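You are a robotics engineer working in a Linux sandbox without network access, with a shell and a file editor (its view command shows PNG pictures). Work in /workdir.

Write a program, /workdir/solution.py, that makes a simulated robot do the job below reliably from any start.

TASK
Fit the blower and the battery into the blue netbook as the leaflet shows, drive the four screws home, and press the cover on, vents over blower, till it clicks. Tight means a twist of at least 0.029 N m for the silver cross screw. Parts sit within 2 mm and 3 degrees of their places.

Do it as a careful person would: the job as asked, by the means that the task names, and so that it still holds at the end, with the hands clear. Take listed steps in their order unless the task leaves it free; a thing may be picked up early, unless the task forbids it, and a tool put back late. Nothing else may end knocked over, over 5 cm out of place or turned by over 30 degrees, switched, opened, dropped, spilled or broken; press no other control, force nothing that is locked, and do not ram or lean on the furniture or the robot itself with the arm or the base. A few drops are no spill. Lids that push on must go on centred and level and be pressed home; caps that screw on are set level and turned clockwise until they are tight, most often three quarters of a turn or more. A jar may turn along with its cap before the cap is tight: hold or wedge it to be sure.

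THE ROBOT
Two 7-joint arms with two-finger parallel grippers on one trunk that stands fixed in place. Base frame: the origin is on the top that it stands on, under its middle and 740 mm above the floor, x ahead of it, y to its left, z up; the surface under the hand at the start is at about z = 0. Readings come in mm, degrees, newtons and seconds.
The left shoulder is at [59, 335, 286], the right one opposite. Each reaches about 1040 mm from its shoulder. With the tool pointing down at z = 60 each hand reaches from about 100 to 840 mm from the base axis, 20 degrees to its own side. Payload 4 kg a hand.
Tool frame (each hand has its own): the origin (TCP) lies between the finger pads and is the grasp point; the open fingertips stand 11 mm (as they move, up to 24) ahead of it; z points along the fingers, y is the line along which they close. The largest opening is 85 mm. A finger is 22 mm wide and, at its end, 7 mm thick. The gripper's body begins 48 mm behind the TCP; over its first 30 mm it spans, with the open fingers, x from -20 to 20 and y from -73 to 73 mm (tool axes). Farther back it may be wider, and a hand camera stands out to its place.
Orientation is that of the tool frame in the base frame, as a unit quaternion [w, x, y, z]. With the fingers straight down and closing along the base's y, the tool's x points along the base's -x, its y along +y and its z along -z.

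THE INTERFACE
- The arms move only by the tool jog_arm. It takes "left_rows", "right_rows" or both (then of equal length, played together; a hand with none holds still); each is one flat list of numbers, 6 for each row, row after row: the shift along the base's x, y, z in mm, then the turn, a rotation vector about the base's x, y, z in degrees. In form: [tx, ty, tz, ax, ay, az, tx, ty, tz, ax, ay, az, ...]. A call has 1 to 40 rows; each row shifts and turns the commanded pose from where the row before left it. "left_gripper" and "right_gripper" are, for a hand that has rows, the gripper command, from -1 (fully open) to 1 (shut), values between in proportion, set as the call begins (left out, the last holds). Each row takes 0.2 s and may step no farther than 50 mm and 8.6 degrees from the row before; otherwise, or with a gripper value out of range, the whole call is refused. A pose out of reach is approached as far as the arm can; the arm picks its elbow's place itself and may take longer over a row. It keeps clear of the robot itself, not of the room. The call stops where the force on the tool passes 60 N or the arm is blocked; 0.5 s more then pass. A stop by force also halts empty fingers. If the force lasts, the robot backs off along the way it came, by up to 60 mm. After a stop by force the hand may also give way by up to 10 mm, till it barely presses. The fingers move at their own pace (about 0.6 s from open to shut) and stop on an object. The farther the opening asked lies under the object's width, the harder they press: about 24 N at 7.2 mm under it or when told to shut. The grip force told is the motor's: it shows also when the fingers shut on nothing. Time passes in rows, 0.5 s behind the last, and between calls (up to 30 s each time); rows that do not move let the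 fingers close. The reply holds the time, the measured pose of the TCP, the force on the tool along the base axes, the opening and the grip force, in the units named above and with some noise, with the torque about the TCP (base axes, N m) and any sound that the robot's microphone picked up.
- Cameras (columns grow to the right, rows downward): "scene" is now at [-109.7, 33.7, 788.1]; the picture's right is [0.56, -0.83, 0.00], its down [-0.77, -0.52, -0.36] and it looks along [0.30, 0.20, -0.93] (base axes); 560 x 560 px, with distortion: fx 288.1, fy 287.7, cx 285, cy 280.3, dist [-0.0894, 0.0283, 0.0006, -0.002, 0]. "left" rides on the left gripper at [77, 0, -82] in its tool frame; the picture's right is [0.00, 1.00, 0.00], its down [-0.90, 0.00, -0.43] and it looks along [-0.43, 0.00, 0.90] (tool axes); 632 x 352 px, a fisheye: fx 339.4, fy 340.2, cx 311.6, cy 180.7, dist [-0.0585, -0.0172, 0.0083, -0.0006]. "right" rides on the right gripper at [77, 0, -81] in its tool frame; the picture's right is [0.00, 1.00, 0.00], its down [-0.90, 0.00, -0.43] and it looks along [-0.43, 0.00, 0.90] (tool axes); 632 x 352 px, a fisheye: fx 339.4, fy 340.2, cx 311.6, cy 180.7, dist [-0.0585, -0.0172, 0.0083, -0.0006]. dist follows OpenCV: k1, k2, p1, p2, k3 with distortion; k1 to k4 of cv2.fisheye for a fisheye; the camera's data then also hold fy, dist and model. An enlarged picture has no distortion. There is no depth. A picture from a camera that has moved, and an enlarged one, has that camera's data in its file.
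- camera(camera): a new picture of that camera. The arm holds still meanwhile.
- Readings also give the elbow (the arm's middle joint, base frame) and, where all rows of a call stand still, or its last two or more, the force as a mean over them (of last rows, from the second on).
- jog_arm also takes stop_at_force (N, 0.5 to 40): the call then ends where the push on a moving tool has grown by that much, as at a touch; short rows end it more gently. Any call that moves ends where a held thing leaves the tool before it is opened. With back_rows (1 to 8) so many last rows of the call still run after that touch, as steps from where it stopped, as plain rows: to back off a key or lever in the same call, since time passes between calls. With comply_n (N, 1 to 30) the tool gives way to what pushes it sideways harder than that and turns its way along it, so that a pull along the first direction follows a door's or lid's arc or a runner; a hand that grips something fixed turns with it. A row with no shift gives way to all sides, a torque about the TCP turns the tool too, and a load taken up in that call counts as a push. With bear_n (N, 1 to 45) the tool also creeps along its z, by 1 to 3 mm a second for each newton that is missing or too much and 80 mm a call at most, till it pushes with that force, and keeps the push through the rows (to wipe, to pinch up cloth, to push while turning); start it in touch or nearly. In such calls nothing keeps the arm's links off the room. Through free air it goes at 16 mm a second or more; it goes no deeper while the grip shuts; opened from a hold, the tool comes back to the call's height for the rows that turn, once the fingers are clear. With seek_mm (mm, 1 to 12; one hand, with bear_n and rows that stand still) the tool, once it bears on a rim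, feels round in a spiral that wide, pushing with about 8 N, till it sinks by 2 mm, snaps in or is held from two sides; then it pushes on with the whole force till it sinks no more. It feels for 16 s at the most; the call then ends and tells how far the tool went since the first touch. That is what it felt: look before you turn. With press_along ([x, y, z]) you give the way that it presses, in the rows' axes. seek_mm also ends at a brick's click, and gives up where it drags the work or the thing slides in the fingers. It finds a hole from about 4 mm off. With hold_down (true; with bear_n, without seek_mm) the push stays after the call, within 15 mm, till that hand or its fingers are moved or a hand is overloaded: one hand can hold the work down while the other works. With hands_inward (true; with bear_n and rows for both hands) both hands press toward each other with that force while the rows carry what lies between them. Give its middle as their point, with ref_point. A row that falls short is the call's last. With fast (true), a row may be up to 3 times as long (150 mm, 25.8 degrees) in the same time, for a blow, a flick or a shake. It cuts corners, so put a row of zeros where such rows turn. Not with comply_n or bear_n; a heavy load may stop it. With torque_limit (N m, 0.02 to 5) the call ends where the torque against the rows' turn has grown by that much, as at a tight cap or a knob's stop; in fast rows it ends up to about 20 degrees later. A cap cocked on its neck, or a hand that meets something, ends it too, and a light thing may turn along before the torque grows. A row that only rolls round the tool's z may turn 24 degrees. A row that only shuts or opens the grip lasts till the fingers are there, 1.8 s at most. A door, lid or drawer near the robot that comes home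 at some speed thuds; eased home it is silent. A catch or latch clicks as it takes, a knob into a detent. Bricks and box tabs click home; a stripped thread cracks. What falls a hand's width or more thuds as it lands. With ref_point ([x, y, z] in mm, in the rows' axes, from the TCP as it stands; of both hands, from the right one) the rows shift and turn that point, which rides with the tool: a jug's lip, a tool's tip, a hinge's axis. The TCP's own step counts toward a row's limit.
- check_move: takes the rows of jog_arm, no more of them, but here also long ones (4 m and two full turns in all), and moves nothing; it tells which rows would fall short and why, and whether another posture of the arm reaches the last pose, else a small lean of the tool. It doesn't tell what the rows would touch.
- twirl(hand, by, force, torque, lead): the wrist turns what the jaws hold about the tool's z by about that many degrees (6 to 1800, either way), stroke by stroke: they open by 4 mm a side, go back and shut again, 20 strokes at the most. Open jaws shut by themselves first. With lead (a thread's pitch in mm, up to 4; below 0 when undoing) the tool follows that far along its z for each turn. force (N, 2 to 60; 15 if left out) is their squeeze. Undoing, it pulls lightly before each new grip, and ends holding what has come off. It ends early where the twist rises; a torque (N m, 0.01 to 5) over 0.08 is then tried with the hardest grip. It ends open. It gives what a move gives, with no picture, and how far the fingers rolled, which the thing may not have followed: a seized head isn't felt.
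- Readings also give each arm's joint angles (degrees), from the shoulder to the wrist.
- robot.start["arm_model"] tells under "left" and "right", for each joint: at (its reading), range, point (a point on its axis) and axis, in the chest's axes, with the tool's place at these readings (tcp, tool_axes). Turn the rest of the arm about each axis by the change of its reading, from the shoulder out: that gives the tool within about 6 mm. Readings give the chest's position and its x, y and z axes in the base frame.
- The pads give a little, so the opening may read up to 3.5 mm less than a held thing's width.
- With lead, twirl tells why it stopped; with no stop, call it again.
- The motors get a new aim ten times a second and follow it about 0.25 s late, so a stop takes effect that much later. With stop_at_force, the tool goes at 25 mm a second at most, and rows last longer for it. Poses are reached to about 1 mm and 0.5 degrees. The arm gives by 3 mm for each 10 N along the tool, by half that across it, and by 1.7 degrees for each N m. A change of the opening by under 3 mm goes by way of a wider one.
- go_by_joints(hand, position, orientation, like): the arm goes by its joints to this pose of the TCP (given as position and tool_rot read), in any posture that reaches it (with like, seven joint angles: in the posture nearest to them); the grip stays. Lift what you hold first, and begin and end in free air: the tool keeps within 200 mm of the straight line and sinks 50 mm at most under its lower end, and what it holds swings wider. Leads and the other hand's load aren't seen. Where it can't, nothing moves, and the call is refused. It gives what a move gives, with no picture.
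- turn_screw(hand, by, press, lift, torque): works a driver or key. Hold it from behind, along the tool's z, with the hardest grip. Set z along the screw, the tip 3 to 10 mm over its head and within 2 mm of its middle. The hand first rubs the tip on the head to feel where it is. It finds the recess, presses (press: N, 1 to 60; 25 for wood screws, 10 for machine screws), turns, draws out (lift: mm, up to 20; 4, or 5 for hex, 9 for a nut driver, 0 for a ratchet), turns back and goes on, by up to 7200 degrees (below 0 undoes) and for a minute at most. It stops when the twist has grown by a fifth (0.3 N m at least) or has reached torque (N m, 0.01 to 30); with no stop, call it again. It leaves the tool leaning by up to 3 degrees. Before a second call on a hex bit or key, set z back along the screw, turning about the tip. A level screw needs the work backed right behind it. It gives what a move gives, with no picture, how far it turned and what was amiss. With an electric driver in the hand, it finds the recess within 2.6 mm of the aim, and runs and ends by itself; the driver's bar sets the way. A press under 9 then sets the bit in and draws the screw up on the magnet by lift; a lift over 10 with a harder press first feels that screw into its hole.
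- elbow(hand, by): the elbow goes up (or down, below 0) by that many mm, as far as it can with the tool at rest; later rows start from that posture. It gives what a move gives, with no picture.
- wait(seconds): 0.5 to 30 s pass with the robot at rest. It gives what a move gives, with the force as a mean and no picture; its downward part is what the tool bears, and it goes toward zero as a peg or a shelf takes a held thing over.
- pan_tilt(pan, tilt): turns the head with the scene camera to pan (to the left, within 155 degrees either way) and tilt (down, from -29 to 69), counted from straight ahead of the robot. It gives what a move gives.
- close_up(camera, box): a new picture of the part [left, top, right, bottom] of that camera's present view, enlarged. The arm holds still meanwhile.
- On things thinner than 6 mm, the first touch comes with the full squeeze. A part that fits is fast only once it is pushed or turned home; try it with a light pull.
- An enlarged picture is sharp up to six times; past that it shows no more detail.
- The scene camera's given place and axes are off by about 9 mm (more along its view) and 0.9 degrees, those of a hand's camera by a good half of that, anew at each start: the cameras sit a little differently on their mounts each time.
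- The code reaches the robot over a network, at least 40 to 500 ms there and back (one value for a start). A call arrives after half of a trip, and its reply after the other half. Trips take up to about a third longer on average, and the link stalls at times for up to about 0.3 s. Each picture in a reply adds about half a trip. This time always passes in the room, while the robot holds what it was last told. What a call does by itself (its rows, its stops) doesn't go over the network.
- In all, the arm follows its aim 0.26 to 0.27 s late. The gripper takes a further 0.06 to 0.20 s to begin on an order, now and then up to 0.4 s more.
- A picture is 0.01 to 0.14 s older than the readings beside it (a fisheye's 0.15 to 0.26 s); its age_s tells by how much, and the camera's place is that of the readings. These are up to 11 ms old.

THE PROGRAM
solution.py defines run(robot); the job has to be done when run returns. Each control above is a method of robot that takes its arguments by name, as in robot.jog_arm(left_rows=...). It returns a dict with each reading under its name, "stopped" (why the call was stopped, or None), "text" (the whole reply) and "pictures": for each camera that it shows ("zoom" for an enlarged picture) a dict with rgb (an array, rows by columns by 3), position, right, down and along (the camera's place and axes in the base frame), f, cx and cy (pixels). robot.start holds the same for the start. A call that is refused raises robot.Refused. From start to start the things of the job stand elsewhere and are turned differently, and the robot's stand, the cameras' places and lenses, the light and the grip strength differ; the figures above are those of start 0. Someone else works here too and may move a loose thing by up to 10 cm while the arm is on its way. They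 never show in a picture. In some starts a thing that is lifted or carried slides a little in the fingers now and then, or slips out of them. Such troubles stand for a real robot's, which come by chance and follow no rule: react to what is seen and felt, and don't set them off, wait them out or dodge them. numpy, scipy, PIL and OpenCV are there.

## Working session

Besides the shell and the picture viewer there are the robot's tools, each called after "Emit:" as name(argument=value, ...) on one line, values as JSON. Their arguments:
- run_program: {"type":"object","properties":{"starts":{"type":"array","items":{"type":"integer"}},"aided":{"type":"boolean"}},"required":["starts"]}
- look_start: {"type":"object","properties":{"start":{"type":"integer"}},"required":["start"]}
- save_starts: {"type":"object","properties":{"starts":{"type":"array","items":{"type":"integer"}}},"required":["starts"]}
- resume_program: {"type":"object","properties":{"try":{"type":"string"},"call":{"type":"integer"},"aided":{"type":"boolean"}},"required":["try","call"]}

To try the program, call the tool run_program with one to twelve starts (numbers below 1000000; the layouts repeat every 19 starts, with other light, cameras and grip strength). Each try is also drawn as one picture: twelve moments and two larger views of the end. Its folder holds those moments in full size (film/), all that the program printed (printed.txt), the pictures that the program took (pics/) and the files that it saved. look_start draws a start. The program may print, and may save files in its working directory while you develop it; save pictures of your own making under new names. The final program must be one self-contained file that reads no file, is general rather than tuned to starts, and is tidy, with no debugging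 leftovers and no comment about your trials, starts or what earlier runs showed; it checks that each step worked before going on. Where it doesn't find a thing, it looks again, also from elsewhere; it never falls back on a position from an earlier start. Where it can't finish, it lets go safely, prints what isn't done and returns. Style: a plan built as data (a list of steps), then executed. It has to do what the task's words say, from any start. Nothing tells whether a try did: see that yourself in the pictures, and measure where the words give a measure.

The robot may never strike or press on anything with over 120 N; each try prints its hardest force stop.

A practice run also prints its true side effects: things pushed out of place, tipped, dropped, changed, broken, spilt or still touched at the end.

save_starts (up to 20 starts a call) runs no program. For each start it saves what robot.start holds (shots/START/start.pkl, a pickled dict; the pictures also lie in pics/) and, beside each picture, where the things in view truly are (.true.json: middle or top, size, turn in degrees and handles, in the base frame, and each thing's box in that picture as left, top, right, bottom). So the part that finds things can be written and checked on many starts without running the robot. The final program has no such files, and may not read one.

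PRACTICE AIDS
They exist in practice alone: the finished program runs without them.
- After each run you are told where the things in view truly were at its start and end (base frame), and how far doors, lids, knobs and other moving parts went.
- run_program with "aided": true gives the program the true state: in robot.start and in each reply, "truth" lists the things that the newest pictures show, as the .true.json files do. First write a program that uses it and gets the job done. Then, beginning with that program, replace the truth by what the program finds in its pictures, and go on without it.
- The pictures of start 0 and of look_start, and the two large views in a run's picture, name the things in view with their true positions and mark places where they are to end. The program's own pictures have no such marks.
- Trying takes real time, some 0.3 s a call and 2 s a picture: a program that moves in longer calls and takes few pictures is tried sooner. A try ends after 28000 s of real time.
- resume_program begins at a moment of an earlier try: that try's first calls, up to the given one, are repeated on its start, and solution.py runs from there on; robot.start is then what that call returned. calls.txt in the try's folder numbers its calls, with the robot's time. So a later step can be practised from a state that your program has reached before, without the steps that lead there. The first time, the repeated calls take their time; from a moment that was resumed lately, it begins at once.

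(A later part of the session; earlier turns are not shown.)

View /tmp/a.png

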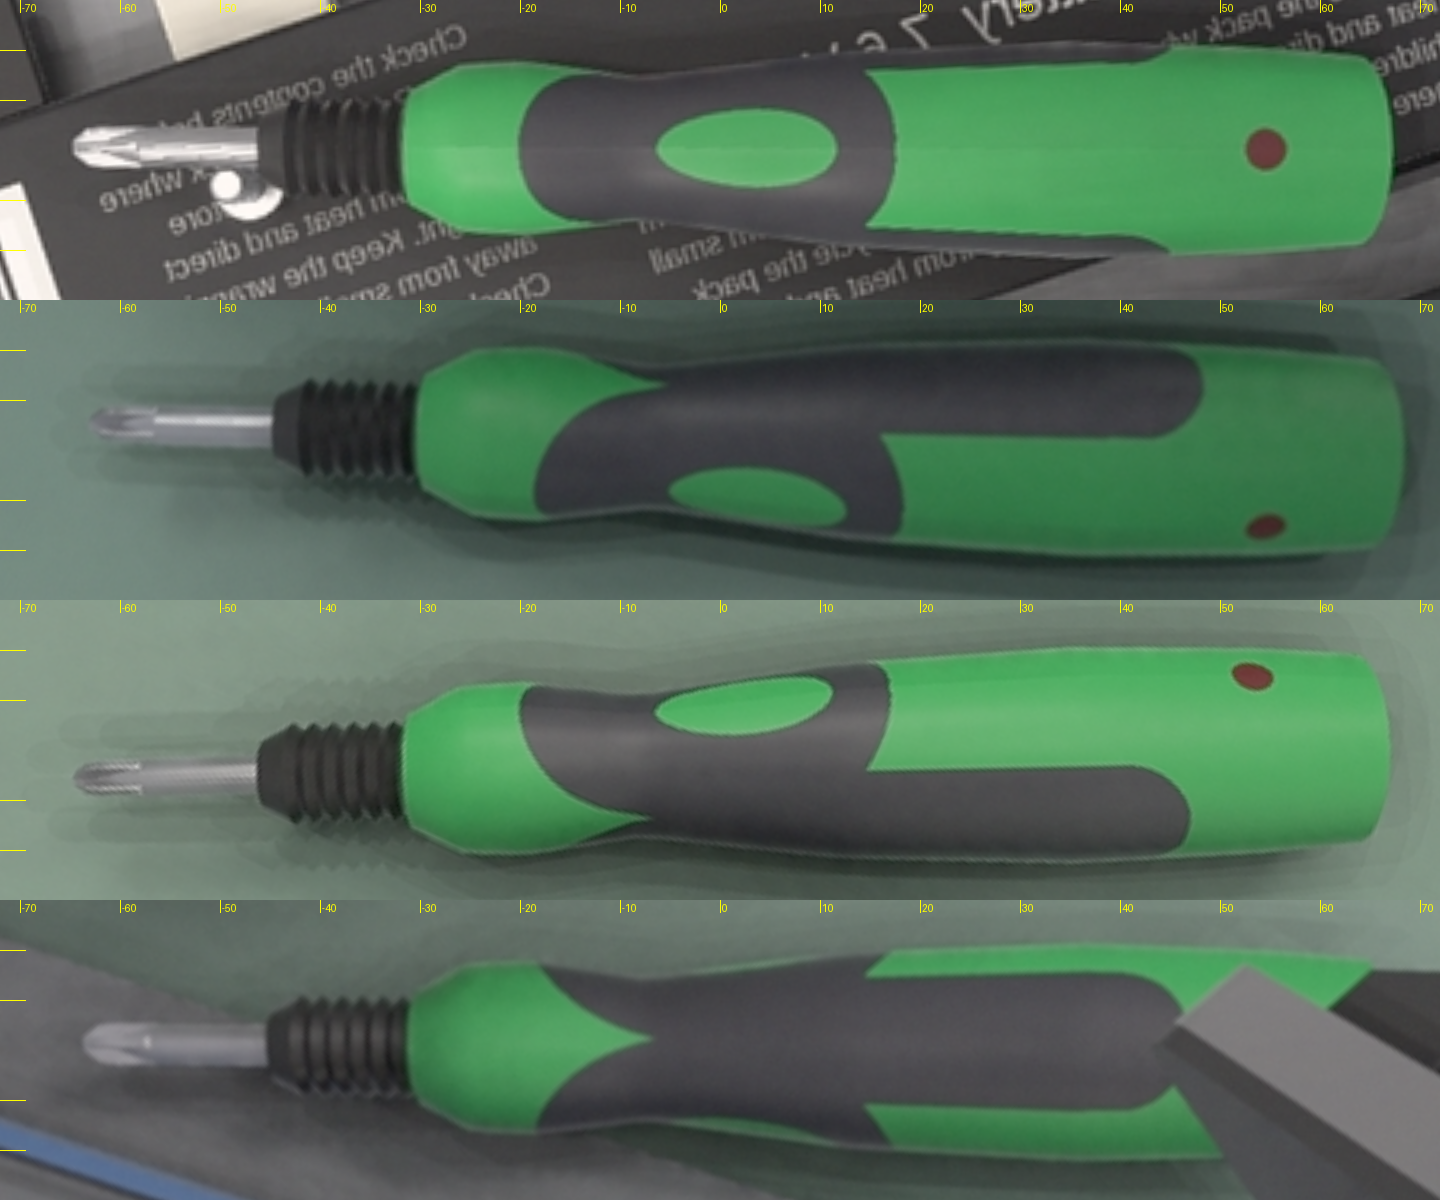

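```bash
cd /workdir/runs; for r in 038_start105 038_start106 038_start108; do echo == $r; sed -n '/STEP 12/,$p' $r/trace.txt | grep -v -E "search|best_grasp|fit_lying" | cut -c1-200 | tail -12; done; grep -h -E "snap|pop" 03[5-8]_*/trace.txt | cut -c1-100 | head; cat ../dev/strokes.py
```

```text
== 038_start105
[761 p145 t1368]   hold cover [-0.5, -73.5, 31.1, 179.9, 179.9] -> None
[762 p145 t1370]   take cover -> True
[768 p146 t1381]   measure COVER [p145] -> Fit([285.9, 202.5, 48.6, -90.0, 0.3] 0.97 0.52)
[768 p146 t1381]   measure COVER [p145] -> Fit([285.9, 202.5, 48.6, -90.0, 0.3] 0.97 0.52)
[768 p146 t1381]   hold cover [-0.2, -73.7, 31.2, -179.9, 179.7] -> None
[770 p146 t1388]   feel [286.1, 202.4, 19.0, -89.9, 0.0] 12 -> 1.73
[771 p146 t1389]    !! jog_arm heard: snap
[771 p146 t1389]   jog {'bear_n': 8} [286.2, 202.6, 19.3, -90.1, 0.3] j3,7 [1.0, -111.0] open 9.9 [-1.0, -0.3, 6.1] [0.11, 0.04, -0.07] 
[773 p146 t1391]   jog {'left_gripper': 0.5563380281690141} [286.2, 202.6, 19.3, -90.1, 0.3] j3,7 [1.0, -111.0] open 19.0 [0.3, -0.2, 0.2] [-0.02, 0.02, -0.03] 
[777 p147 t1396]   measure NETBOOK [p146] -> Fit([285.8, 202.0, 0.0, -90.1, 0.0] 0.34 0.96)
[777 p147 t1396] STEP 13 take the hands away
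[779 p147 t1402] END wall 2465 cpu 56 {'go_by_joints': (316, 609), 'pan_tilt': (1, 1), 'camera': (1, 1), 'close_up': (147, 416), 'wait': (113, 134), 'jog_arm': (201, 1210)}
== 038_start106
[881 p144 t1495]   hold cover [0.1, -73.7, 32.1, -180.0, 179.8] -> None
[882 p144 t1496]   take cover -> True
[890 p145 t1541]   measure COVER [p144] -> Fit([233.0, 200.8, 48.1, -90.6, 0.5] 0.97 0.48)
[890 p145 t1541]   measure COVER [p144] -> Fit([233.0, 200.8, 48.1, -90.6, 0.5] 0.97 0.48)
[890 p145 t1541]   hold cover [0.4, -73.6, 32.9, -179.9, 179.6] -> None
[892 p145 t1547]    !! jog_arm heard: snap
[892 p145 t1547]   feel [232.7, 200.5, 19.0, -90.2, 0.0] 12 -> 0.20
[893 p145 t1548]   jog {'bear_n': 8} [232.8, 200.9, 19.2, -90.2, 0.2] j3,7 [1.0, -115.0] open 9.9 [0.0, 3.5, 4.5] [0.09, -0.07, 0.07] 
[895 p145 t1550]   jog {'left_gripper': 0.5563380281690141} [232.8, 200.9, 19.1, -90.2, 0.2] j3,7 [1.0, -115.0] open 19.5 [-0.1, -0.8, 1.0] [-0.04, 0.02, 0.02] 
[899 p146 t1556]   measure NETBOOK [p145] -> Fit([232.4, 200.6, 0.0, -90.3, 0.0] 0.34 0.96)
[899 p146 t1556] STEP 13 take the hands away
[901 p146 t1562] END wall 2555 cpu 82 {'go_by_joints': (407, 648), 'pan_tilt': (1, 1), 'camera': (1, 1), 'close_up': (146, 504), 'wait': (114, 148), 'jog_arm': (232, 1115)}
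== 038_start108
[920 p162 t1728]    !! jog_arm heard: snap
[922 p162 t1730]    !! jog_arm heard: pop
[771 p146 t1389]    !! jog_arm heard: snap
[892 p145 t1547]    !! jog_arm heard: snap
import sys,pickle,numpy as np,re
for run in sys.argv[1:]:
    print(run); line=''
    for l in open(f'/workdir/runs/{run}/trace.txt'):
        if 'STEP' in l and 'drive' in l or 'STEP 11' in l: print(line); line=l.strip()[:24]+' '
        if not line: continue
        m=re.search(r"jog \{.*torque_limit.*\} \[([^\]]*)\].*open \S+ \[([^\]]*)\] \[[^\]]*\] (.*)",l)
        if m:
            p=eval(m[1]); F=eval(m[2]); line+=f" z{p[2]:.1f}F{np.hypot(F[0],F[1]):.0f}{'T' if 'torque' in m[3] else '!' if m[3].strip() else ''}"
        m=re.search(r"hold screwdriver \[([^\]]*)\]",l)
        if m: p=eval(m[1]); line+=f" ({180-p[4]:.1f})"
        if 'feel' in l: line+=' G'+l.split('->')[1].strip()
        if 'TROUBLE' in l: line+=' '+l.split('TROUBLE')[1][:60].strip()
        if 'STEP 11' in l: break
```

```bash
cd /workdir; ls; wc -l src/*.py; cat build.sh; cat src/a_geometry.py src/b_models.py
```

```text
__pycache__
build.sh
dev
mont.py
pics
runs
shots
solution.py
src
start0
tools_show.py
   80 src/a_geometry.py
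  168 src/b_models.py
  247 src/c_vision.py
  218 src/d_finding.py
  117 src/e_arms.py
  343 src/f_motion.py
  291 src/g_bench.py
  223 src/h_handling.py
  289 src/i_fitting.py
   43 src/j_plan.py
 2019 total
#!/bin/sh
cd /workdir; cat src/[a-y]_*.py "$@" > solution.py; python3 -m py_compile solution.py
import contextlib
import itertools
from collections import namedtuple

import cv2
import numpy as np
from scipy.optimize import least_squares
from scipy.spatial.transform import Rotation


class Trouble(Exception):
    """Something that a step cannot put right by itself."""


# ---------------------------------------------------------------- frames

def frame(shift=(0, 0, 0), turn=(0, 0, 0)):
    """A 4 x 4 pose from a shift and a rotation vector."""
    pose = np.eye(4)
    pose[:3, :3] = cv2.Rodrigues(np.radians(np.array(turn, float)))[0]
    pose[:3, 3] = shift
    return pose


def flat(x=0.0, y=0.0, z=0.0, yaw=0.0):
    return frame((x, y, z), (0, 0, yaw))


def apply(pose, points):
    return np.asarray(points, float) @ pose[:3, :3].T + pose[:3, 3]


def inverse(pose):
    return np.linalg.inv(pose)


def turn_of(pose):
    return np.degrees(Rotation.from_matrix(pose[:3, :3]).as_rotvec())


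def yaw_of(pose):
    return np.degrees(np.arctan2(pose[1, 0], pose[0, 0]))


def tilt_of(pose):
    return np.degrees(np.arccos(np.clip(pose[2, 2], -1, 1)))


def apart(a, b):
    """The level distance between two poses."""
    return np.hypot(*(a - b)[:2, 3])


def length(vectors):
    return np.linalg.norm(vectors, axis=-1)


def unit(vectors):
    return vectors / np.maximum(length(vectors), 1e-9)[..., None]


def corners(*spans):
    return np.array(list(itertools.product(*spans)), float)


DOWN = frame(turn=(0, 180, 0))


class Box(namedtuple("Box", "pose half")):
    def corners(self):
        return apply(self.pose, corners(*[(-half, half) for half in self.half]))

    def distance(self, points):
        excess = np.abs(apply(inverse(self.pose), points)) - self.half
        return length(np.maximum(excess, 0)) + np.minimum(excess.max(-1), 0)


def box(pose, *spans):
    spans = np.array(spans, float)
    return Box(pose @ frame(spans.mean(1)), (spans[:, 1] - spans[:, 0]) / 2)

# ---------------------------------------------------------------- what the things look like

def disc(u, v, radius, start=0, end=360):
    angles = np.radians(np.arange(start, end + 1e-6, 15))
    return np.stack([u + radius * np.cos(angles), v + radius * np.sin(angles)], 1)


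def rect(u0, u1, v0, v1, radius=0):
    centres = ((u1 - radius, v1 - radius), (u0 + radius, v1 - radius),
               (u0 + radius, v0 + radius), (u1 - radius, v0 + radius))
    return np.vstack([disc(u, v, radius, 90 * i, 90 * i + 90) for i, (u, v) in enumerate(centres)])


def around(u, v, half):
    return rect(u - half, u + half, v - half, v + half)


# How a part stands out from what lies round it, as weights on red, green and blue.
LIGHTER, BLUER, GREENER = np.array([[.58, .58, .58], [-.75, -.2, .95], [-.5, 1, -.5]])
DARKER, WARMER, ANYHOW = -LIGHTER, -BLUER, np.zeros(3)
MAT, BLUE, BLACK = (95, 120, 100), (40, 75, 130), (45, 45, 47)
DARK, GREY, SILVER, WHITE = (70, 70, 72), (125, 125, 130), (155, 155, 162), (205, 205, 205)
COPPER, BRASS, GREEN = (160, 95, 55), (170, 135, 50), (35, 145, 55)

# A part is an outline at the height `top`; a solid one reaches down to `bottom`.
Part = namedtuple("Part", "outline top colour contrast bottom", defaults=(None, None))


class Model:
    """A thing as painted parts (to find it) and as points on their edges (to measure it)."""

    def __init__(self, parts, level, spacing, round_=False):
        self.parts, self.level, self.round = parts, level, round_
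        outlines = np.vstack([part.outline for part in parts])
        self.radius = length(outlines).max()
        self.grain = self.radius / 400
        self.rasters = [self.raster(part.outline) for part in parts]
        rows = []
        for index, part in enumerate(parts):
            if part.contrast is None:
                continue
            ring = np.vstack([part.outline, part.outline[:1]])
            run = np.r_[0, np.cumsum(length(np.diff(ring, axis=0)))]
            count = max(6, int(run[-1] / spacing))
            stations = (np.arange(count) + 0.5) * run[-1] / count
            before, points, after = (np.stack([np.interp(stations + ds, run, ring[:, i]) for i in (0, 1)], 1)
                                     for ds in (-0.4, 0, 0.4))
            for point, (du, dv), straight in zip(points, unit(after - before), length(after - before) > 0.78):
                if straight:
                    bottom = part.top if part.bottom is None else part.bottom
                    rows.append([*point, part.top, dv, -du, 0, bottom, index, *part.contrast])
        rows = np.array(rows)
        self.points, self.normals, self.bottoms = rows[:, :3], rows[:, 3:6], rows[:, 6]
        self.owners, self.contrasts = rows[:, 7].astype(int), rows[:, 8:]

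    def raster(self, outline):
        image = np.zeros((803, 803), np.uint8)
        return cv2.fillPoly(image, [np.round(outline / self.grain + 401).astype(np.int32)], 1) > 0

    def within(self, raster, points):
        column, row = np.moveaxis(np.clip(np.round(points[..., :2] / self.grain + 401), 0, 802).astype(int), -1, 0)
        return raster[row, column]

    def edges(self, eye):
        """The edge points as seen from `eye` (in the thing's axes), and which of them show."""
        points = self.points.copy()
        facing = np.sum(self.normals * (eye - points), 1) > 0
        points[facing, 2] = self.bottoms[facing]
        rays = eye - points
        shown = np.full(len(points), eye[2] > points[:, 2].max())
        outside = points + 0.5 * self.normals
        for index, (part, raster) in enumerate(zip(self.parts, self.rasters)):
            if part.bottom is None:
                continue
            for height in np.linspace(part.bottom, part.top, 3):
                rise = np.maximum(height - points[:, 2], 0)
                crossing = outside + rays * (rise / np.maximum(rays[:, 2], 1))[:, None]
                shown &= ~(self.within(raster, crossing) & (self.owners < index) & (part.top > points[:, 2] + 0.05))
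        return points, shown

    def heights(self, points):
        """How high the thing is over these points, which are in its own axes."""
        heights = np.full(points.shape[:-1], -np.inf)
        for part, raster in zip(self.parts, self.rasters):
            heights[self.within(raster, points)] = part.top
        return heights

    def painted(self, yaw, scale):
        """The thing from above, `scale` mm a pixel, and the pixels that belong to it or its edge."""
        half, fine = int(self.radius / scale) + 4, 3
        size = (2 * half + 1) * fine
        image, mask = np.full((size, size, 3), MAT, np.uint8), np.zeros((size, size), np.uint8)
        for part in self.parts:
            outline = part.outline @ flat(yaw=yaw)[:2, :2].T * fine / scale + (size - 1) / 2
            cv2.fillPoly(image, [np.round(outline).astype(np.int32)], part.colour)
            cv2.fillPoly(mask, [np.round(outline).astype(np.int32)], 1)
        image = cv2.resize(image, (2 * half + 1,) * 2, interpolation=cv2.INTER_AREA)
        return image, cv2.dilate(mask[1::fine, 1::fine], np.ones((5, 5), np.uint8))


HOLES = ((-107, -60), (-60, -17), (60, -17), (107, -60))
TABS = [(u, v + 50) for u, v in HOLES]

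NETBOOK = Model([
    Part(rect(-139.9, 139.9, -94.9, 94.9, 6), 24, BLUE, BLUER, 4.5),
    Part(rect(-137.8, 137.8, -92.8, 92.8, 4), 23.6, BLACK, WARMER),
    Part(rect(-133, 133, -89, 89), 10, GREY),
    Part(rect(-40, 133, 4, 88), 12.6, BLUE, BLUER),
    Part(rect(-110, -58, 75, 90), 20, COPPER),
    Part(rect(12, 44, 36, 68), 14.8, SILVER, LIGHTER),
    Part(np.array([(-58, 77), (-36, 77), (-20, 71), (-8, 57), (7, 48), (39, 48),
                   (39, 56), (9, 56), (-3, 63), (-15, 77), (-34, 85), (-58, 85)]), 18, COPPER),
    *[Part(rect(u - 9.5, u + 9.5, v - 1.5, v + 1.5), 15, DARK) for u in (-86.5, 86.5) for v in (-22, -78)],
    *[Part(rect(u - 1.5, u + 1.5, -44, -28), 15, DARK) for u in (-102, 102)],
    Part(rect(66, 88, 30, 74), 15, MAT),
    Part(rect(68.9, 85.1, 35.9, 62.1), 15.6, WHITE, LIGHTER),
    Part(rect(19.9, 40.1, 4.9, 11.1), 15.6, WHITE, LIGHTER),
    *[Part(rect(119.9, 135.1, v - 7.1, v + 7.1), 18.1, WHITE, LIGHTER) for v in (18, 42, 66)],
    *[Part(rect(u - 9, u + 9, -88, -29), 18, BLACK) for u in (-125, 125)],
    *[Part(disc(u, v, 4.2), 16.4, BRASS, WARMER) for u, v in HOLES],
], level=16, spacing=5)

BLOWER = Model([
    Part(rect(24, 35.7, -4.1, 6.1), 4.9, BLACK, DARKER, 4.3),
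    Part(rect(-35.7, -16, -24.1, -13.9), 4.9, BLACK, DARKER, 4.3),
    Part(disc(30, 1, 2), 4.9, MAT),
    Part(disc(-30, -19, 2), 4.9, MAT),
    Part(np.vstack([disc(0, -3, 24.45, 180, 360), [[24.45, 27.8], [-24.45, 27.8]]]), 8.2, SILVER, ANYHOW, 0.9),
    Part(disc(0, -3, 17.45), 8.3, DARK, DARKER),
    Part(disc(0, -3, 6.8), 9, WHITE, LIGHTER),
], level=8, spacing=2)

BATTERY = Model([
    *[Part(around(u, v, 7), 8, BLACK, DARKER, 7.2) for u, v in TABS],
    *[Part(disc(u, v, 2.25), 7.8, MAT, LIGHTER) for u, v in TABS],
    Part(rect(20.5, 39.5, 26, 34), 7, WHITE),
    Part(rect(-99.8, 99.8, -25.85, 25.85), 9, BLACK, DARKER, -0.5),
    Part(rect(58, 94.4, -3.35, 18.7), 9.7, WHITE, LIGHTER),
], level=10, spacing=3)

STRIPS = (73.7, -66.1)
COVER = Model([
    Part(rect(-139.9, 139.9, -94.9, 94.9, 8), 5.4, BLUE, BLUER, 3),
    *[Part(rect(u - 1.35, u + 1.35, v - 6.45, v + 6.45), 6.5, BLACK, DARKER)
      for u in np.linspace(-110.8, -58.8, 11) for v in (24, 40, 56)],
    Part(rect(-22, 60, -33, -4), 6, (45, 70, 110)),
    *[Part(rect(-109.7, 109.7, v - 4.9, v + 4.9, 2), 12.6, BLACK, WARMER, 7) for v in STRIPS],
], level=6, spacing=5)

DRIVER = Model([
    Part(disc(0, 0, 8.5), 39.7, GREEN, GREENER),
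    Part(disc(0, 0, 8.6), 52, GREEN, None, 40.5),
    Part(disc(0, 0, 8.6), 127, GREEN, None, 52),
], level=128, spacing=0.7, round_=True)

FOOT = Model([
    Part(disc(0, 0, 29.9), 5.2, BLACK, DARKER, 0.4),
    Part(disc(0, 0, 11), 39, BLACK, None, 5.2),
], level=4, spacing=3, round_=True)

SCREW = Model([Part(disc(0, 0, 3.05), 12, SILVER, ANYHOW)], level=12, spacing=0.5, round_=True)

LYING_SCREW = Model([
    Part(np.vstack([disc(-4.6, 0.65, 1.3, 90, 180), disc(-4.6, -0.65, 1.3, 180, 270), [(0.9, -1.95), (0.9, -3.5)],
                    disc(4.2, -0.9, 2.6, 270, 360), disc(4.2, 0.9, 2.6, 0, 90), [(0.9, 3.5), (0.9, 1.95)]]),
         3.2, SILVER, ANYHOW),
], level=3.2, spacing=0.5)
```

```bash
cd /workdir; cat src/c_vision.py src/d_finding.py
```

```text
# ---------------------------------------------------------------- pictures

class View:
    """An enlarged picture. `mount` is the shared correction of its camera's given place and axes."""

    def __init__(self, picture, carrier, mount):
        self.rgb = picture["rgb"].astype(np.float32)
        self.f, self.centre = picture["f"], np.array([picture["cx"], picture["cy"]])
        self.carrier, self.mount, self.aim = carrier, mount, np.eye(4)
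        self.aim[:3, :3] = carrier[:3, :3].T @ axes_of(picture)
        self.clear = (self.rgb.sum(-1) > 0).astype(np.uint8)
        self.clear[:2] = self.clear[-2:] = self.clear[:, :2] = self.clear[:, -2:] = 0

    @property
    def camera(self):
        return self.carrier @ frame(self.mount[:3], self.mount[3:]) @ self.aim

    def pixels(self, points):
        local = apply(inverse(self.camera), points)
        return self.centre + self.f * local[..., :2] / np.maximum(local[..., 2:], 1e-3)

    def ground(self, pixels, height):
        """Where the rays through these pixels meet the level plane at `height`."""
        camera, offsets = self.camera, (np.asarray(pixels, float) - self.centre) / self.f
        rays = offsets @ camera[:3, :2].T + camera[:3, 2]
        return camera[:3, 3] + rays * (height - camera[2, 3]) / np.minimum(rays[..., 2:], -0.05)

    def sample(self, points):
        """The colours at a grid of points, and where they are not hidden."""
        pixels = np.clip(self.pixels(points), -9, 9999).astype(np.float32)
        return (cv2.remap(self.rgb, pixels, None, cv2.INTER_LINEAR),
                cv2.remap(self.clear, pixels, None, cv2.INTER_NEAREST) > 0)

    def hide(self, points):
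        """Mark the convex body with these corners as part of the robot."""
        ahead = apply(inverse(self.camera), points)[:, 2] > 5
        if ahead.sum() > 2:
            hull = cv2.convexHull(np.clip(self.pixels(points[ahead]), -2e4, 2e4).astype(np.int32))
            cv2.fillConvexPoly(self.clear, hull, 0)


def axes_of(picture):
    left, _, right = np.linalg.svd(np.stack([picture["right"], picture["down"], picture["along"]], 1))
    return left @ right


def by_camera(views):
    return [list(own) for _, own in itertools.groupby(views, lambda view: id(view.mount))]


class Chart:
    """Pictures laid flat on a level plane. Columns run along x, rows along y.

    Where pictures overlap the sharpest counts, but the first picture's camera goes before others.
    """

    def __init__(self, views, low, high, height, scale):
        self.low, self.scale = np.array(low[:2], float), scale
        xs, ys = (np.arange(low[i], high[i], scale) for i in (0, 1))
        self.rgb = np.zeros((len(ys), len(xs), 3), np.float32)
        self.views, self.height, self.source = views, height, np.full(self.rgb.shape[:2], -1)
        sharpness = np.zeros(self.rgb.shape[:2], np.float32)
        for index, view in enumerate(views):
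            reach = view.ground(corners(*[(0, len(view.rgb))] * 2), height)[:, :2]
            (c0, r0), (c1, r1) = np.maximum(self.cell([reach.min(0), reach.max(0)]), 0).astype(int)
            grid = np.stack(np.broadcast_arrays(xs[c0:c1], ys[r0:r1, None], height), -1)
            if not grid.size:
                continue
            detail = view.f / length(grid - view.camera[:3, 3])
            sharp, view.rgb = view.rgb, cv2.GaussianBlur(view.rgb, (0, 0), max(0.3, 0.4 * scale * detail.mean()))
            colours, clear = view.sample(grid)
            view.rgb = sharp
            detail += 100 * (view.mount is views[0].mount)
            better = clear & (detail > sharpness[r0:r1, c0:c1])
            self.rgb[r0:r1, c0:c1][better] = colours[better]
            sharpness[r0:r1, c0:c1][better] = detail[better]
            self.source[r0:r1, c0:c1][better] = index
        self.seen = sharpness > 0

    def cell(self, points):
        return (np.asarray(points, float)[..., :2] - self.low) / self.scale

    def place(self, cells):
        return self.low + np.asarray(cells, float) * self.scale

    def at(self, mask, points):
        column, row = np.moveaxis(np.clip(self.cell(points), 0, np.array(mask.shape[::-1]) - 1).astype(int), -1, 0)
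        return mask[row, column]

    def filled(self, outline):
        hull = cv2.convexHull(np.round(self.cell(outline)).astype(np.int32))
        return cv2.fillConvexPoly(np.zeros(self.seen.shape, np.uint8), hull, 1) > 0

    def shadow(self, blocks):
        """The part of the chart in which these boxes show."""
        mask = np.zeros_like(self.seen)
        for index in np.unique(self.source[self.seen]):
            view, part = self.views[index], self.source == index
            for block in blocks:
                mask |= part & self.filled(view.ground(view.pixels(block.corners()), self.height))
        return mask


def shades(rgb):
    """Brightness and two colour differences; light and colour cast only add to them."""
    red, green, blue = np.moveaxis(np.log(np.asarray(rgb, np.float32) + 10), -1, 0)
    return np.stack([(red + green + blue) / 3, blue - red, green - (red + blue) / 2], -1)


def peaks(score, spacing, count, least):
    """The highest separate peaks of a picture, as (column, row, value)."""
    score, found = score.copy(), []
    while len(found) < count and score.max() > least:
        row, column = np.unravel_index(score.argmax(), score.shape)
        found.append((column, row, score[row, column]))
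        cv2.circle(score, (int(column), int(row)), int(spacing), float(least), -1)
    return found


def likely_poses(model, views, low, high, base, yaws=range(0, 360, 6), cells=32):
    """Level poses, within a rectangle of the table, at which the pictures resemble the model; the best first."""
    scale = model.radius / cells
    margin = (int(model.radius / scale) + 4) * scale
    chart = Chart(views, np.subtract(low, margin), np.add(high, margin + scale), base + model.level, scale)
    if not chart.seen.any():
        return []
    image = shades(chart.rgb)
    image[~chart.seen] = np.median(image[chart.seen], 0)
    image = cv2.GaussianBlur(image - image.mean((0, 1)), (0, 0), 0.8)
    found = []
    for yaw in (0,) if model.round else yaws:
        paint, mask = model.painted(yaw, scale)
        mask = (mask / mask.sum()).astype(np.float32)
        paint = cv2.GaussianBlur(shades(paint), (0, 0), 0.8)
        paint -= np.einsum("ij,ijk->k", mask, paint)
        power = np.einsum("ij,ijk->", mask, paint ** 2)
        inner = np.s_[len(mask) // 2:-(len(mask) // 2), len(mask) // 2:-(len(mask) // 2)]
        spread = (cv2.filter2D((image ** 2).sum(-1), -1, mask) - (cv2.filter2D(image, -1, mask) ** 2).sum(-1))[inner]
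        score = cv2.matchTemplate(image, paint * mask[..., None], cv2.TM_CCORR)
        score /= np.sqrt(power * (np.maximum(spread, 0) + 0.1 * power))
        found += [(value, flat(*(chart.place((column, row)) + margin), base, yaw))
                  for column, row, value in peaks(score, 16, 2, 0.25)]
    best = []
    for _, pose in sorted(found, key=lambda entry: -entry[0]):
        if all(apart(pose, other) > model.radius / 4 or pose[:2, 0] @ other[:2, 0] < 0.9 for other in best):
            best.append(pose)
    return best[:4]


Match = namedtuple("Match", "view shown points pixels across found offsets")
Fit = namedtuple("Fit", "pose score shown")


def match_edges(model, pose, view, reach):
    """For each edge point that shows, the strongest fitting edge within `reach` mm across it."""
    eye = view.camera[:3, 3]
    points, shown = model.edges(apply(inverse(pose), eye))
    places, normals = apply(pose, points), model.normals @ pose[:3, :3].T
    tangents = np.cross(pose[:3, 2], normals)
    pixel = np.median(length(places - eye)) / view.f
    step = max(pixel * 0.7, reach / 12)
    count = int(np.ceil(max(reach, 2 * pixel) / step))
    offsets = np.arange(-count - 3, count + 4) * step
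    lines = places[:, None] + offsets[:, None] * normals[:, None]
    samples = [view.sample(lines + side * step * tangents[:, None]) for side in (-1.5, 0, 1.5)]
    shown &= samples[1][1].all(1)
    colours = sum(sample[0] for sample in samples) / 3
    inward = cv2.filter2D(colours, -1, np.array([[0.5, 1, 0, -1, -0.5]]))[:, 2:-2]
    strength = np.where(model.contrasts.any(1)[:, None], np.sum(inward * model.contrasts[:, None], -1), length(inward))
    strength /= colours.mean((1, 2))[:, None] + 30
    middle, inner = strength[:, 1:-1], offsets[3:-3]
    ridges = (middle >= strength[:, :-2]) & (middle >= strength[:, 2:]) & (middle > 0.07)
    best = np.argmax(ridges * np.minimum(middle, 0.6) * np.exp(-(inner / inner[-1]) ** 2), 1)
    rows = np.arange(len(best))
    a, b, c = (strength[rows, best + i] for i in range(3))
    offset = inner[best] + step * np.clip(0.5 * (c - a) / np.maximum(2 * b - a - c, 1e-6), -1, 1)
    edge = places + offset[:, None] * normals
    pixels = view.pixels(edge)
    across = unit(view.pixels(edge + tangents) - pixels)[:, ::-1] * (1, -1) * (length(edge - eye) / view.f)[:, None]
    slack = max(0.45, 1.2 * pixel)
    return Match(view, shown, points[shown], pixels[shown], across[shown] * 0.45 / slack,
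                 ridges[rows, best][shown], offset[shown] / slack)


LEVEL = (10, 10, 0, 0, 0, 10)
LOOSE = (10, 10, 6, 4, 4, 10)
MOUNT_PLAY = (6, 6, 6, 0.6, 0.6, 0.6)


def measure(model, views, pose, reach, play=LEVEL, pivot=None, mount=None, seen=()):
    """Fit the model's edges to the pictures. The score is the share of edge points that agree.

    `play` is how far the pose may be off along and about the axes of `pivot`. With `mount`, that
    camera's correction is fitted too; `seen` are then the poses that the pictures show one by one.
    """
    pivot = pose if pivot is None else pivot
    rest, play = inverse(pivot) @ pose, np.array(play, float)

    def posed(values):
        if mount is not None:
            mount[:] = values[6:] * MOUNT_PLAY
        return pivot @ frame(values[:3] * play[:3], values[3:6] * play[3:]) @ rest

    def errors(values):
        trial = posed(values)
        misses = np.concatenate([np.sum((m.view.pixels(apply(trial, m.points)) - m.pixels) * m.across, 1)[m.found]
                                 for m in matches]) / width
        return np.r_[misses / np.sqrt(1 + np.abs(misses)) / (1 + misses ** 2 / 16) ** 0.25, 0.7 * values]

    values = np.zeros(6) if mount is None else np.r_[np.zeros(6), mount / MOUNT_PLAY]
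    for reach in np.geomspace(max(reach, 1), 0.8, 5):
        matches = ([match_edges(model, own, view, 1) for own, view in zip(seen, views)]
                   or [match_edges(model, posed(values), view, reach) for view in views])
        seen, width = (), reach / 3
        values = least_squares(errors, values, method="lm", diff_step=None, xtol=1e-4, max_nfev=120).x
    pose = posed(values)
    matches = [match_edges(model, pose, view, 0.8) for view in views]
    agree = np.concatenate([m.found & (np.abs(m.offsets) < 1) for m in matches])
    return Fit(pose, agree.sum() / (len(agree) + 4), np.any([m.shown for m in matches], 0).mean())


def convincing(fit):
    return fit.score > 0.6 and fit.shown > 0.2


def fit_lying(model, views, pose, reach):
    """Fit a thing that most likely lies level at the pose's height, but may not."""
    level = measure(model, views, flat(*pose[:3, 3], yaw_of(pose)), reach)
    if model.round or level.score > 0.93:
        return level
    loose = max((measure(model, views, start, reach, LOOSE) for start in (pose, level.pose)), key=lambda fit: fit.score)
    return loose if loose.score > level.score + 0.04 else level


def search(model, views, low, high, base):
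    """The best fit of the model within a rectangle of the table, or None. Each camera is asked by itself."""
    fits = []
    for own in by_camera(views):
        for rough in likely_poses(model, own, low, high, base):
            showing = [view for view in own if view.sample(apply(rough, model.points)[None])[1].mean() > 0.1]
            window = rough[:2, 3] + np.outer((-1, 1), (1, 1)) * model.radius / 16
            for pose in likely_poses(model, showing, *window, base, yaw_of(rough) + np.linspace(-4.5, 4.5, 7), 70)[:1]:
                fits.append(fit_lying(model, showing, pose, 2 + model.radius / 25))
                if fits[-1].score > 0.75 and fits[-1].shown > 0.7:
                    return fits[-1]
    return max(filter(convincing, fits), key=lambda fit: fit.score * min(fit.shown, 0.6), default=None)


# ---------------------------------------------------------------- finding screws

Sighting = namedtuple("Sighting", "pose ring cross")
PITCH = 0.7


def fourfold(image, centre, scale):
    """How much of the pattern round this pixel, or round one close by, repeats with each quarter turn."""
    rings = np.multiply.outer(np.arange(1.2, 2.2, 0.15), np.exp(2j * np.pi * np.arange(48) / 48))
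    rings = np.add.outer(corners(*[np.linspace(-0.6, 0.6, 7)] * 2) @ (1, 1j), rings).reshape(-1, 48) / scale
    samples = cv2.remap(image, np.float32(centre[0] + rings.real), np.float32(centre[1] + rings.imag), cv2.INTER_LINEAR)
    power = (np.abs(np.fft.rfft(samples.reshape(49, -1, 48)) / 48) ** 2).mean(1)
    return np.max(power[:, 4::4].sum(1) / (power[:, 2:].sum(1) + 0.012 ** 2))


def screw_heads(views, middle, radius, base, count=1):
    """Where a round head with a cross in it shows, for screws that stand at the height `base`."""
    scale = 0.1 if radius < 20 else 0.22
    chart = Chart(views, middle[:2] - radius - 4, middle[:2] + radius + 4, base + SCREW.level, scale)
    if not chart.seen.any():
        return []
    image = cv2.GaussianBlur(shades(chart.rgb), (0, 0), max(0.7, 0.16 / scale)) * np.float32((1, 2, 4))
    slopes = (cv2.Sobel(image, -1, 1, 0) + 1j * cv2.Sobel(image, -1, 0, 1)) / (8 * scale)
    power = (np.abs(slopes) ** 2).sum(-1) + 0.05 ** 2
    weight, direction = power ** 0.25, (slopes ** 2).sum(-1) / power
    steps = np.arange(-int(4.5 / scale), int(4.5 / scale) + 1) * scale
    offsets = steps + 1j * steps[:, None]

    def gather(values, kernel):
        return cv2.filter2D(values.astype(np.float32), -1, kernel.astype(np.float32))

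    rim, outward = np.exp(-((np.abs(offsets) - 3.1) / 0.5) ** 2), np.exp(2j * np.angle(offsets))
    ring = (gather(weight * direction.real, rim * outward.real)
            + gather(weight * direction.imag, rim * outward.imag)) / gather(weight, rim)
    ring *= cv2.erode(chart.seen.astype(np.uint8), np.ones((int(5 / scale),) * 2), borderValue=0)
    return [Sighting(flat(*chart.place((column, row)), base), value, fourfold(image[..., 0], (column, row), scale))
            for column, row, value in peaks(ring, 5 / scale, count, 0.45)]


def is_screw(head):
    return head.cross > 0.22 and head.ring + head.cross / 2 > 0.85


def screw_shows(view, pose):
    """Does a screw stand at this pose? From a slant it is its shank that stands out."""
    heads = screw_heads([view], pose[:3, 3], 4, pose[2, 3])
    shank, beside = (shades(view.sample(apply(pose, points)[None])[0][0]) for points in
                     (corners(range(-2, 3), range(-2, 3), (3,)), np.c_[disc(0, 0, 8), np.full(25, 3)]))
    return bool(heads and heads[0].ring > 0.6) or np.mean(length(shank - np.median(beside, 0)) > 0.2) > 0.2


def brightness(view, pose, points, rows):
    """The logarithm of the brightness at these points, which are in the axes of `pose`, as so many rows."""
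    return np.log(view.sample(apply(pose, points).reshape(rows, -1, 3))[0].mean(-1) + 10)


def threads(view, middle, radius):
    """Poses at which stripes of the thread's pitch show along x, on a patch no wider than a shank."""
    scale, found = 0.15, []
    steps, along = np.arange(-radius - 4, radius + 4, scale), np.arange(-17, 18)[None] * scale
    grid, window = np.stack(np.broadcast_arrays(steps, steps[:, None], 0), -1), np.cos(along * np.pi / 5.6)
    for yaw in range(0, 180, 15):
        colours, clear = view.sample(apply(flat(*middle, yaw), grid))
        fine = np.log(colours.mean(-1) + 10)
        fine -= cv2.GaussianBlur(fine, (17, 1), 0.4 / scale)
        waves = [sum(cv2.filter2D(fine, -1, window * wave(2 * np.pi * along / (PITCH * share))) ** 2 for wave in (np.sin, np.cos))
                 for share in (0.88, 0.96, 1.04)]
        purity = (np.max([cv2.blur(power, (1, 13)) for power in waves], 0) * 2 / along.size
                  / (cv2.blur(cv2.filter2D(fine ** 2, -1, window ** 2), (1, 13)) + 0.003))
        beside = np.roll(purity, int(4 / scale), 0) + np.roll(purity, -int(4 / scale), 0)
        found += [(value, flat(*middle, yaw) @ flat(steps[column], steps[row]))
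                  for column, row, value in peaks((purity - beside / 2) * clear, 4 / scale, 5, 0.24)]
    best = []
    for _, pose in sorted(found, key=lambda entry: -entry[0]):
        if sum(apart(pose, other) < 4 for other in best) < 3:
            best.append(pose)
    return best[:20]


def lying_screws(view, middle, radius, base):
    """Where a thread shows with a screw's outline round it and a smooth head beside it, as level poses."""
    fits = []
    for shank, way in itertools.product(threads(view, (*middle[:2], base + 4), radius), (0, 180)):
        fit = measure(LYING_SCREW, [view], shank @ flat(yaw=way) @ flat(2.3, 0, -4), 1.6, (1, 1, 0, 0, 0, 8))
        head = brightness(view, fit.pose, corners(np.linspace(1.8, 3.2, 8), np.linspace(-2.6, 2.6, 9), (5,)), 8)
        body = brightness(view, fit.pose, corners(np.linspace(-4.5, 0, 30), np.linspace(-1.3, 1.3, 9), (4,)), 30)
        if fit.score > 0.6 and head.std(0).mean() < 0.12 and head.mean() > body.mean() + 0.05:
            fits.append((fit.score - 2 * head.std(0).mean(), fit.pose))
    DEBUG.extend(fits)
    return [pose for _, pose in sorted(fits, key=lambda entry: -entry[0])]


def head_down_screw(view, head):
    """If this round thing is a bright screw that stands on its head, its flat tip over the middle: its pose."""
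    base = head.pose[2, 3]
    pose = flat(*view.ground(view.pixels(apply(head.pose, (0, 0, SCREW.level))), base + 5)[:2], base)

    def rings(pose, height, *radii):
        return brightness(view, pose, np.vstack([np.c_[disc(0, 0, r), np.full(25, height)] for r in radii]), len(radii))

    def shine(pose):
        *tip, chamfer = rings(pose, SCREW.level, 0.4, 1.05, 1.65)
        return np.min(tip) - np.ptp(tip) - np.percentile(chamfer, 70)

    rim, beside = rings(pose, 5, 2.9, 4.2)
    if head.ring < 0.7 or np.percentile(rim, 20) < np.median(beside) + 0.15:
        return None
    pose = max((pose @ flat(*shift) for shift in corners(*[np.linspace(-1.5, 1.5, 16)] * 2)), key=shine)
    DEBUG2.append((shine(pose),head))
    return pose if shine(pose) > 0.05 else None


# ---------------------------------------------------------------- the table and what stands on it

def table_pixels(chart):
    """Where the chart shows the bare green table."""
    tint = cv2.GaussianBlur(shades(chart.rgb), (0, 0), 0.8)
    greenish = chart.seen & (tint[..., 2] > 0.08) & (tint[..., 2] < 0.5)
    usual = np.median(tint[greenish], 0) if greenish.any() else np.zeros(3)
    return chart.seen & np.all(np.abs(tint - usual) < (0.9, 0.25, 0.45 * usual[2]), -1)


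def balanced(views):
    """One camera's views, with their colours scaled so that the table looks as it does to the others."""
    views = list(filter(None, views))
    chart = Chart(views, (-80, -700), (600, 750), 0, 5)
    table = chart.rgb[table_pixels(chart)]
    for view in views if len(table) else ():
        view.rgb *= MAT / np.median(table, 0)
    return views


def morph(mask, operation, size):
    kernel = cv2.getStructuringElement(cv2.MORPH_ELLIPSE, (2 * int(size) + 1,) * 2)
    return cv2.morphologyEx(mask.astype(np.uint8), operation, kernel) > 0


def patches(chart, mask, least, most=np.inf):
    """The outlines, on the table, of the mask's patches whose area lies within these bounds."""
    outlines, _ = cv2.findContours(mask.astype(np.uint8), cv2.RETR_EXTERNAL, cv2.CHAIN_APPROX_SIMPLE)
    return [chart.place(outline[:, 0]).astype(np.float32) for outline in outlines
            if least < cv2.contourArea(outline) * chart.scale ** 2 < most]


def specks(views, low, high, blocks):
    """The places of screw-sized things that lie by themselves on the table, outside these boxes."""
    chart = Chart(views, low, high, 9, 0.5)
    table = table_pixels(chart)
    other = morph(~table, cv2.MORPH_CLOSE, 2) & ~chart.shadow(blocks)
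    found = []
    for outline in patches(chart, other, 9, 130):
        middle, radius = cv2.minEnclosingCircle(outline)
        if radius < 10 and chart.at(table, disc(*middle, radius + 2)).mean() > 0.7:
            found.append(np.array(middle))
    return found


def leaflet_box(chart, table, hull):
    """The leaning board whose foot is the hull's longest side that faces the robot."""
    left, right = max(zip(hull, np.roll(hull, -1, 0)), key=lambda side: (side[0] - side[1])[1] - 2.5 * np.ptp(side, 0)[0])
    along = unit(left - right)
    on_line = hull[np.abs((hull - right) @ (along[1], -along[0])) < 9] @ along - right @ along
    ends = np.array([on_line.min(), on_line.max()])
    free = chart.at(table, right + np.outer(ends + (-14, 14), along))
    ends += max(0, 420 - np.ptp(ends)) * np.where(free, 0, (-1, 1))
    foot = flat(*right, 0, np.degrees(np.arctan2(-along[0], along[1])))
    return box(foot @ frame(turn=(0, 19, 0)), (0, 200), ends, (-100, 285))


class Terrain:
    """The cells of the table that are taken. Small patches count as low things, large ones as tall."""

    LOW, HIGH, SCALE = (-120, -1100), (900, 1200), 2

    def __init__(self, chart, taken):
        self.chart, self.tall = chart, morph(morph(taken, cv2.MORPH_OPEN, 27), cv2.MORPH_DILATE, 14)
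        self.mark(taken)

    def mark(self, taken):
        self.taken = taken
        self.layers = [(self.SCALE * cv2.distanceTransform(np.uint8(~mask), cv2.DIST_L2, 5).clip(0, 999), height)
                       for mask, height in ((taken, 22), (morph(taken & self.tall, cv2.MORPH_DILATE, 6), 80))]

    def add(self, outline):
        self.mark(self.taken | self.chart.filled(outline))

    def carve(self, view):
        """Free the cells in which a picture shows the bare table."""
        bare = table_pixels(Chart([view], self.LOW, self.HIGH, 0, self.SCALE))
        self.mark(morph(self.taken & ~bare, cv2.MORPH_OPEN, 2))

    def distance(self, points):
        return np.min([np.hypot(self.chart.at(gaps, points), np.maximum(np.asarray(points)[..., 2] - height, 0))
                       for gaps, height in self.layers], 0)


def surroundings(views, known):
    """The walls, the leaflets and whatever else stands on the table besides the `known` boxes."""
    chart = Chart(views, Terrain.LOW, Terrain.HIGH, 0, Terrain.SCALE)
    table = table_pixels(chart)
    top = np.vstack([patch for patch in patches(chart, morph(table, cv2.MORPH_OPEN, 6), 20000) if patch[:, 0].min() < 400])
    far, right, left = top[top[:, 1] > -200, 0].max(), top[:, 1].min(), top[:, 1].max()
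    walls = [box(flat(), (far, 3000), (-3000, 3000), (0, 3000)), box(flat(), (-3000, 3000), (left, 3000), (0, 3000))]
    (_, r0), (c1, r1) = chart.cell([(0, right + 30), (far - 30, left - 30)]).astype(int)
    busy = np.zeros_like(table)
    busy[r0:r1, :c1] = (morph(chart.seen, cv2.MORPH_ERODE, 10) & ~table)[r0:r1, :c1]
    busy &= ~morph(chart.shadow(known), cv2.MORPH_DILATE, 4)
    tint = shades(chart.rgb) - np.median(shades(chart.rgb[table]), 0)
    paper = busy & (tint[..., 0] > 0) & (np.abs(tint[..., 1]) < 0.35)
    leaflets = []
    for outline in patches(chart, morph(morph(paper, cv2.MORPH_CLOSE, 2), cv2.MORPH_OPEN, 1), 20000):
        hull = cv2.convexHull(outline)[:, 0]
        if hull[:, 0].min() > 200:
            leaflets.append(leaflet_box(chart, table, hull))
            busy &= ~morph(chart.filled(hull), cv2.MORPH_DILATE, 5)
    return {"walls": walls, "leaflets": leaflets, "clutter": [Terrain(chart, morph(busy, cv2.MORPH_OPEN, 2))]}
```

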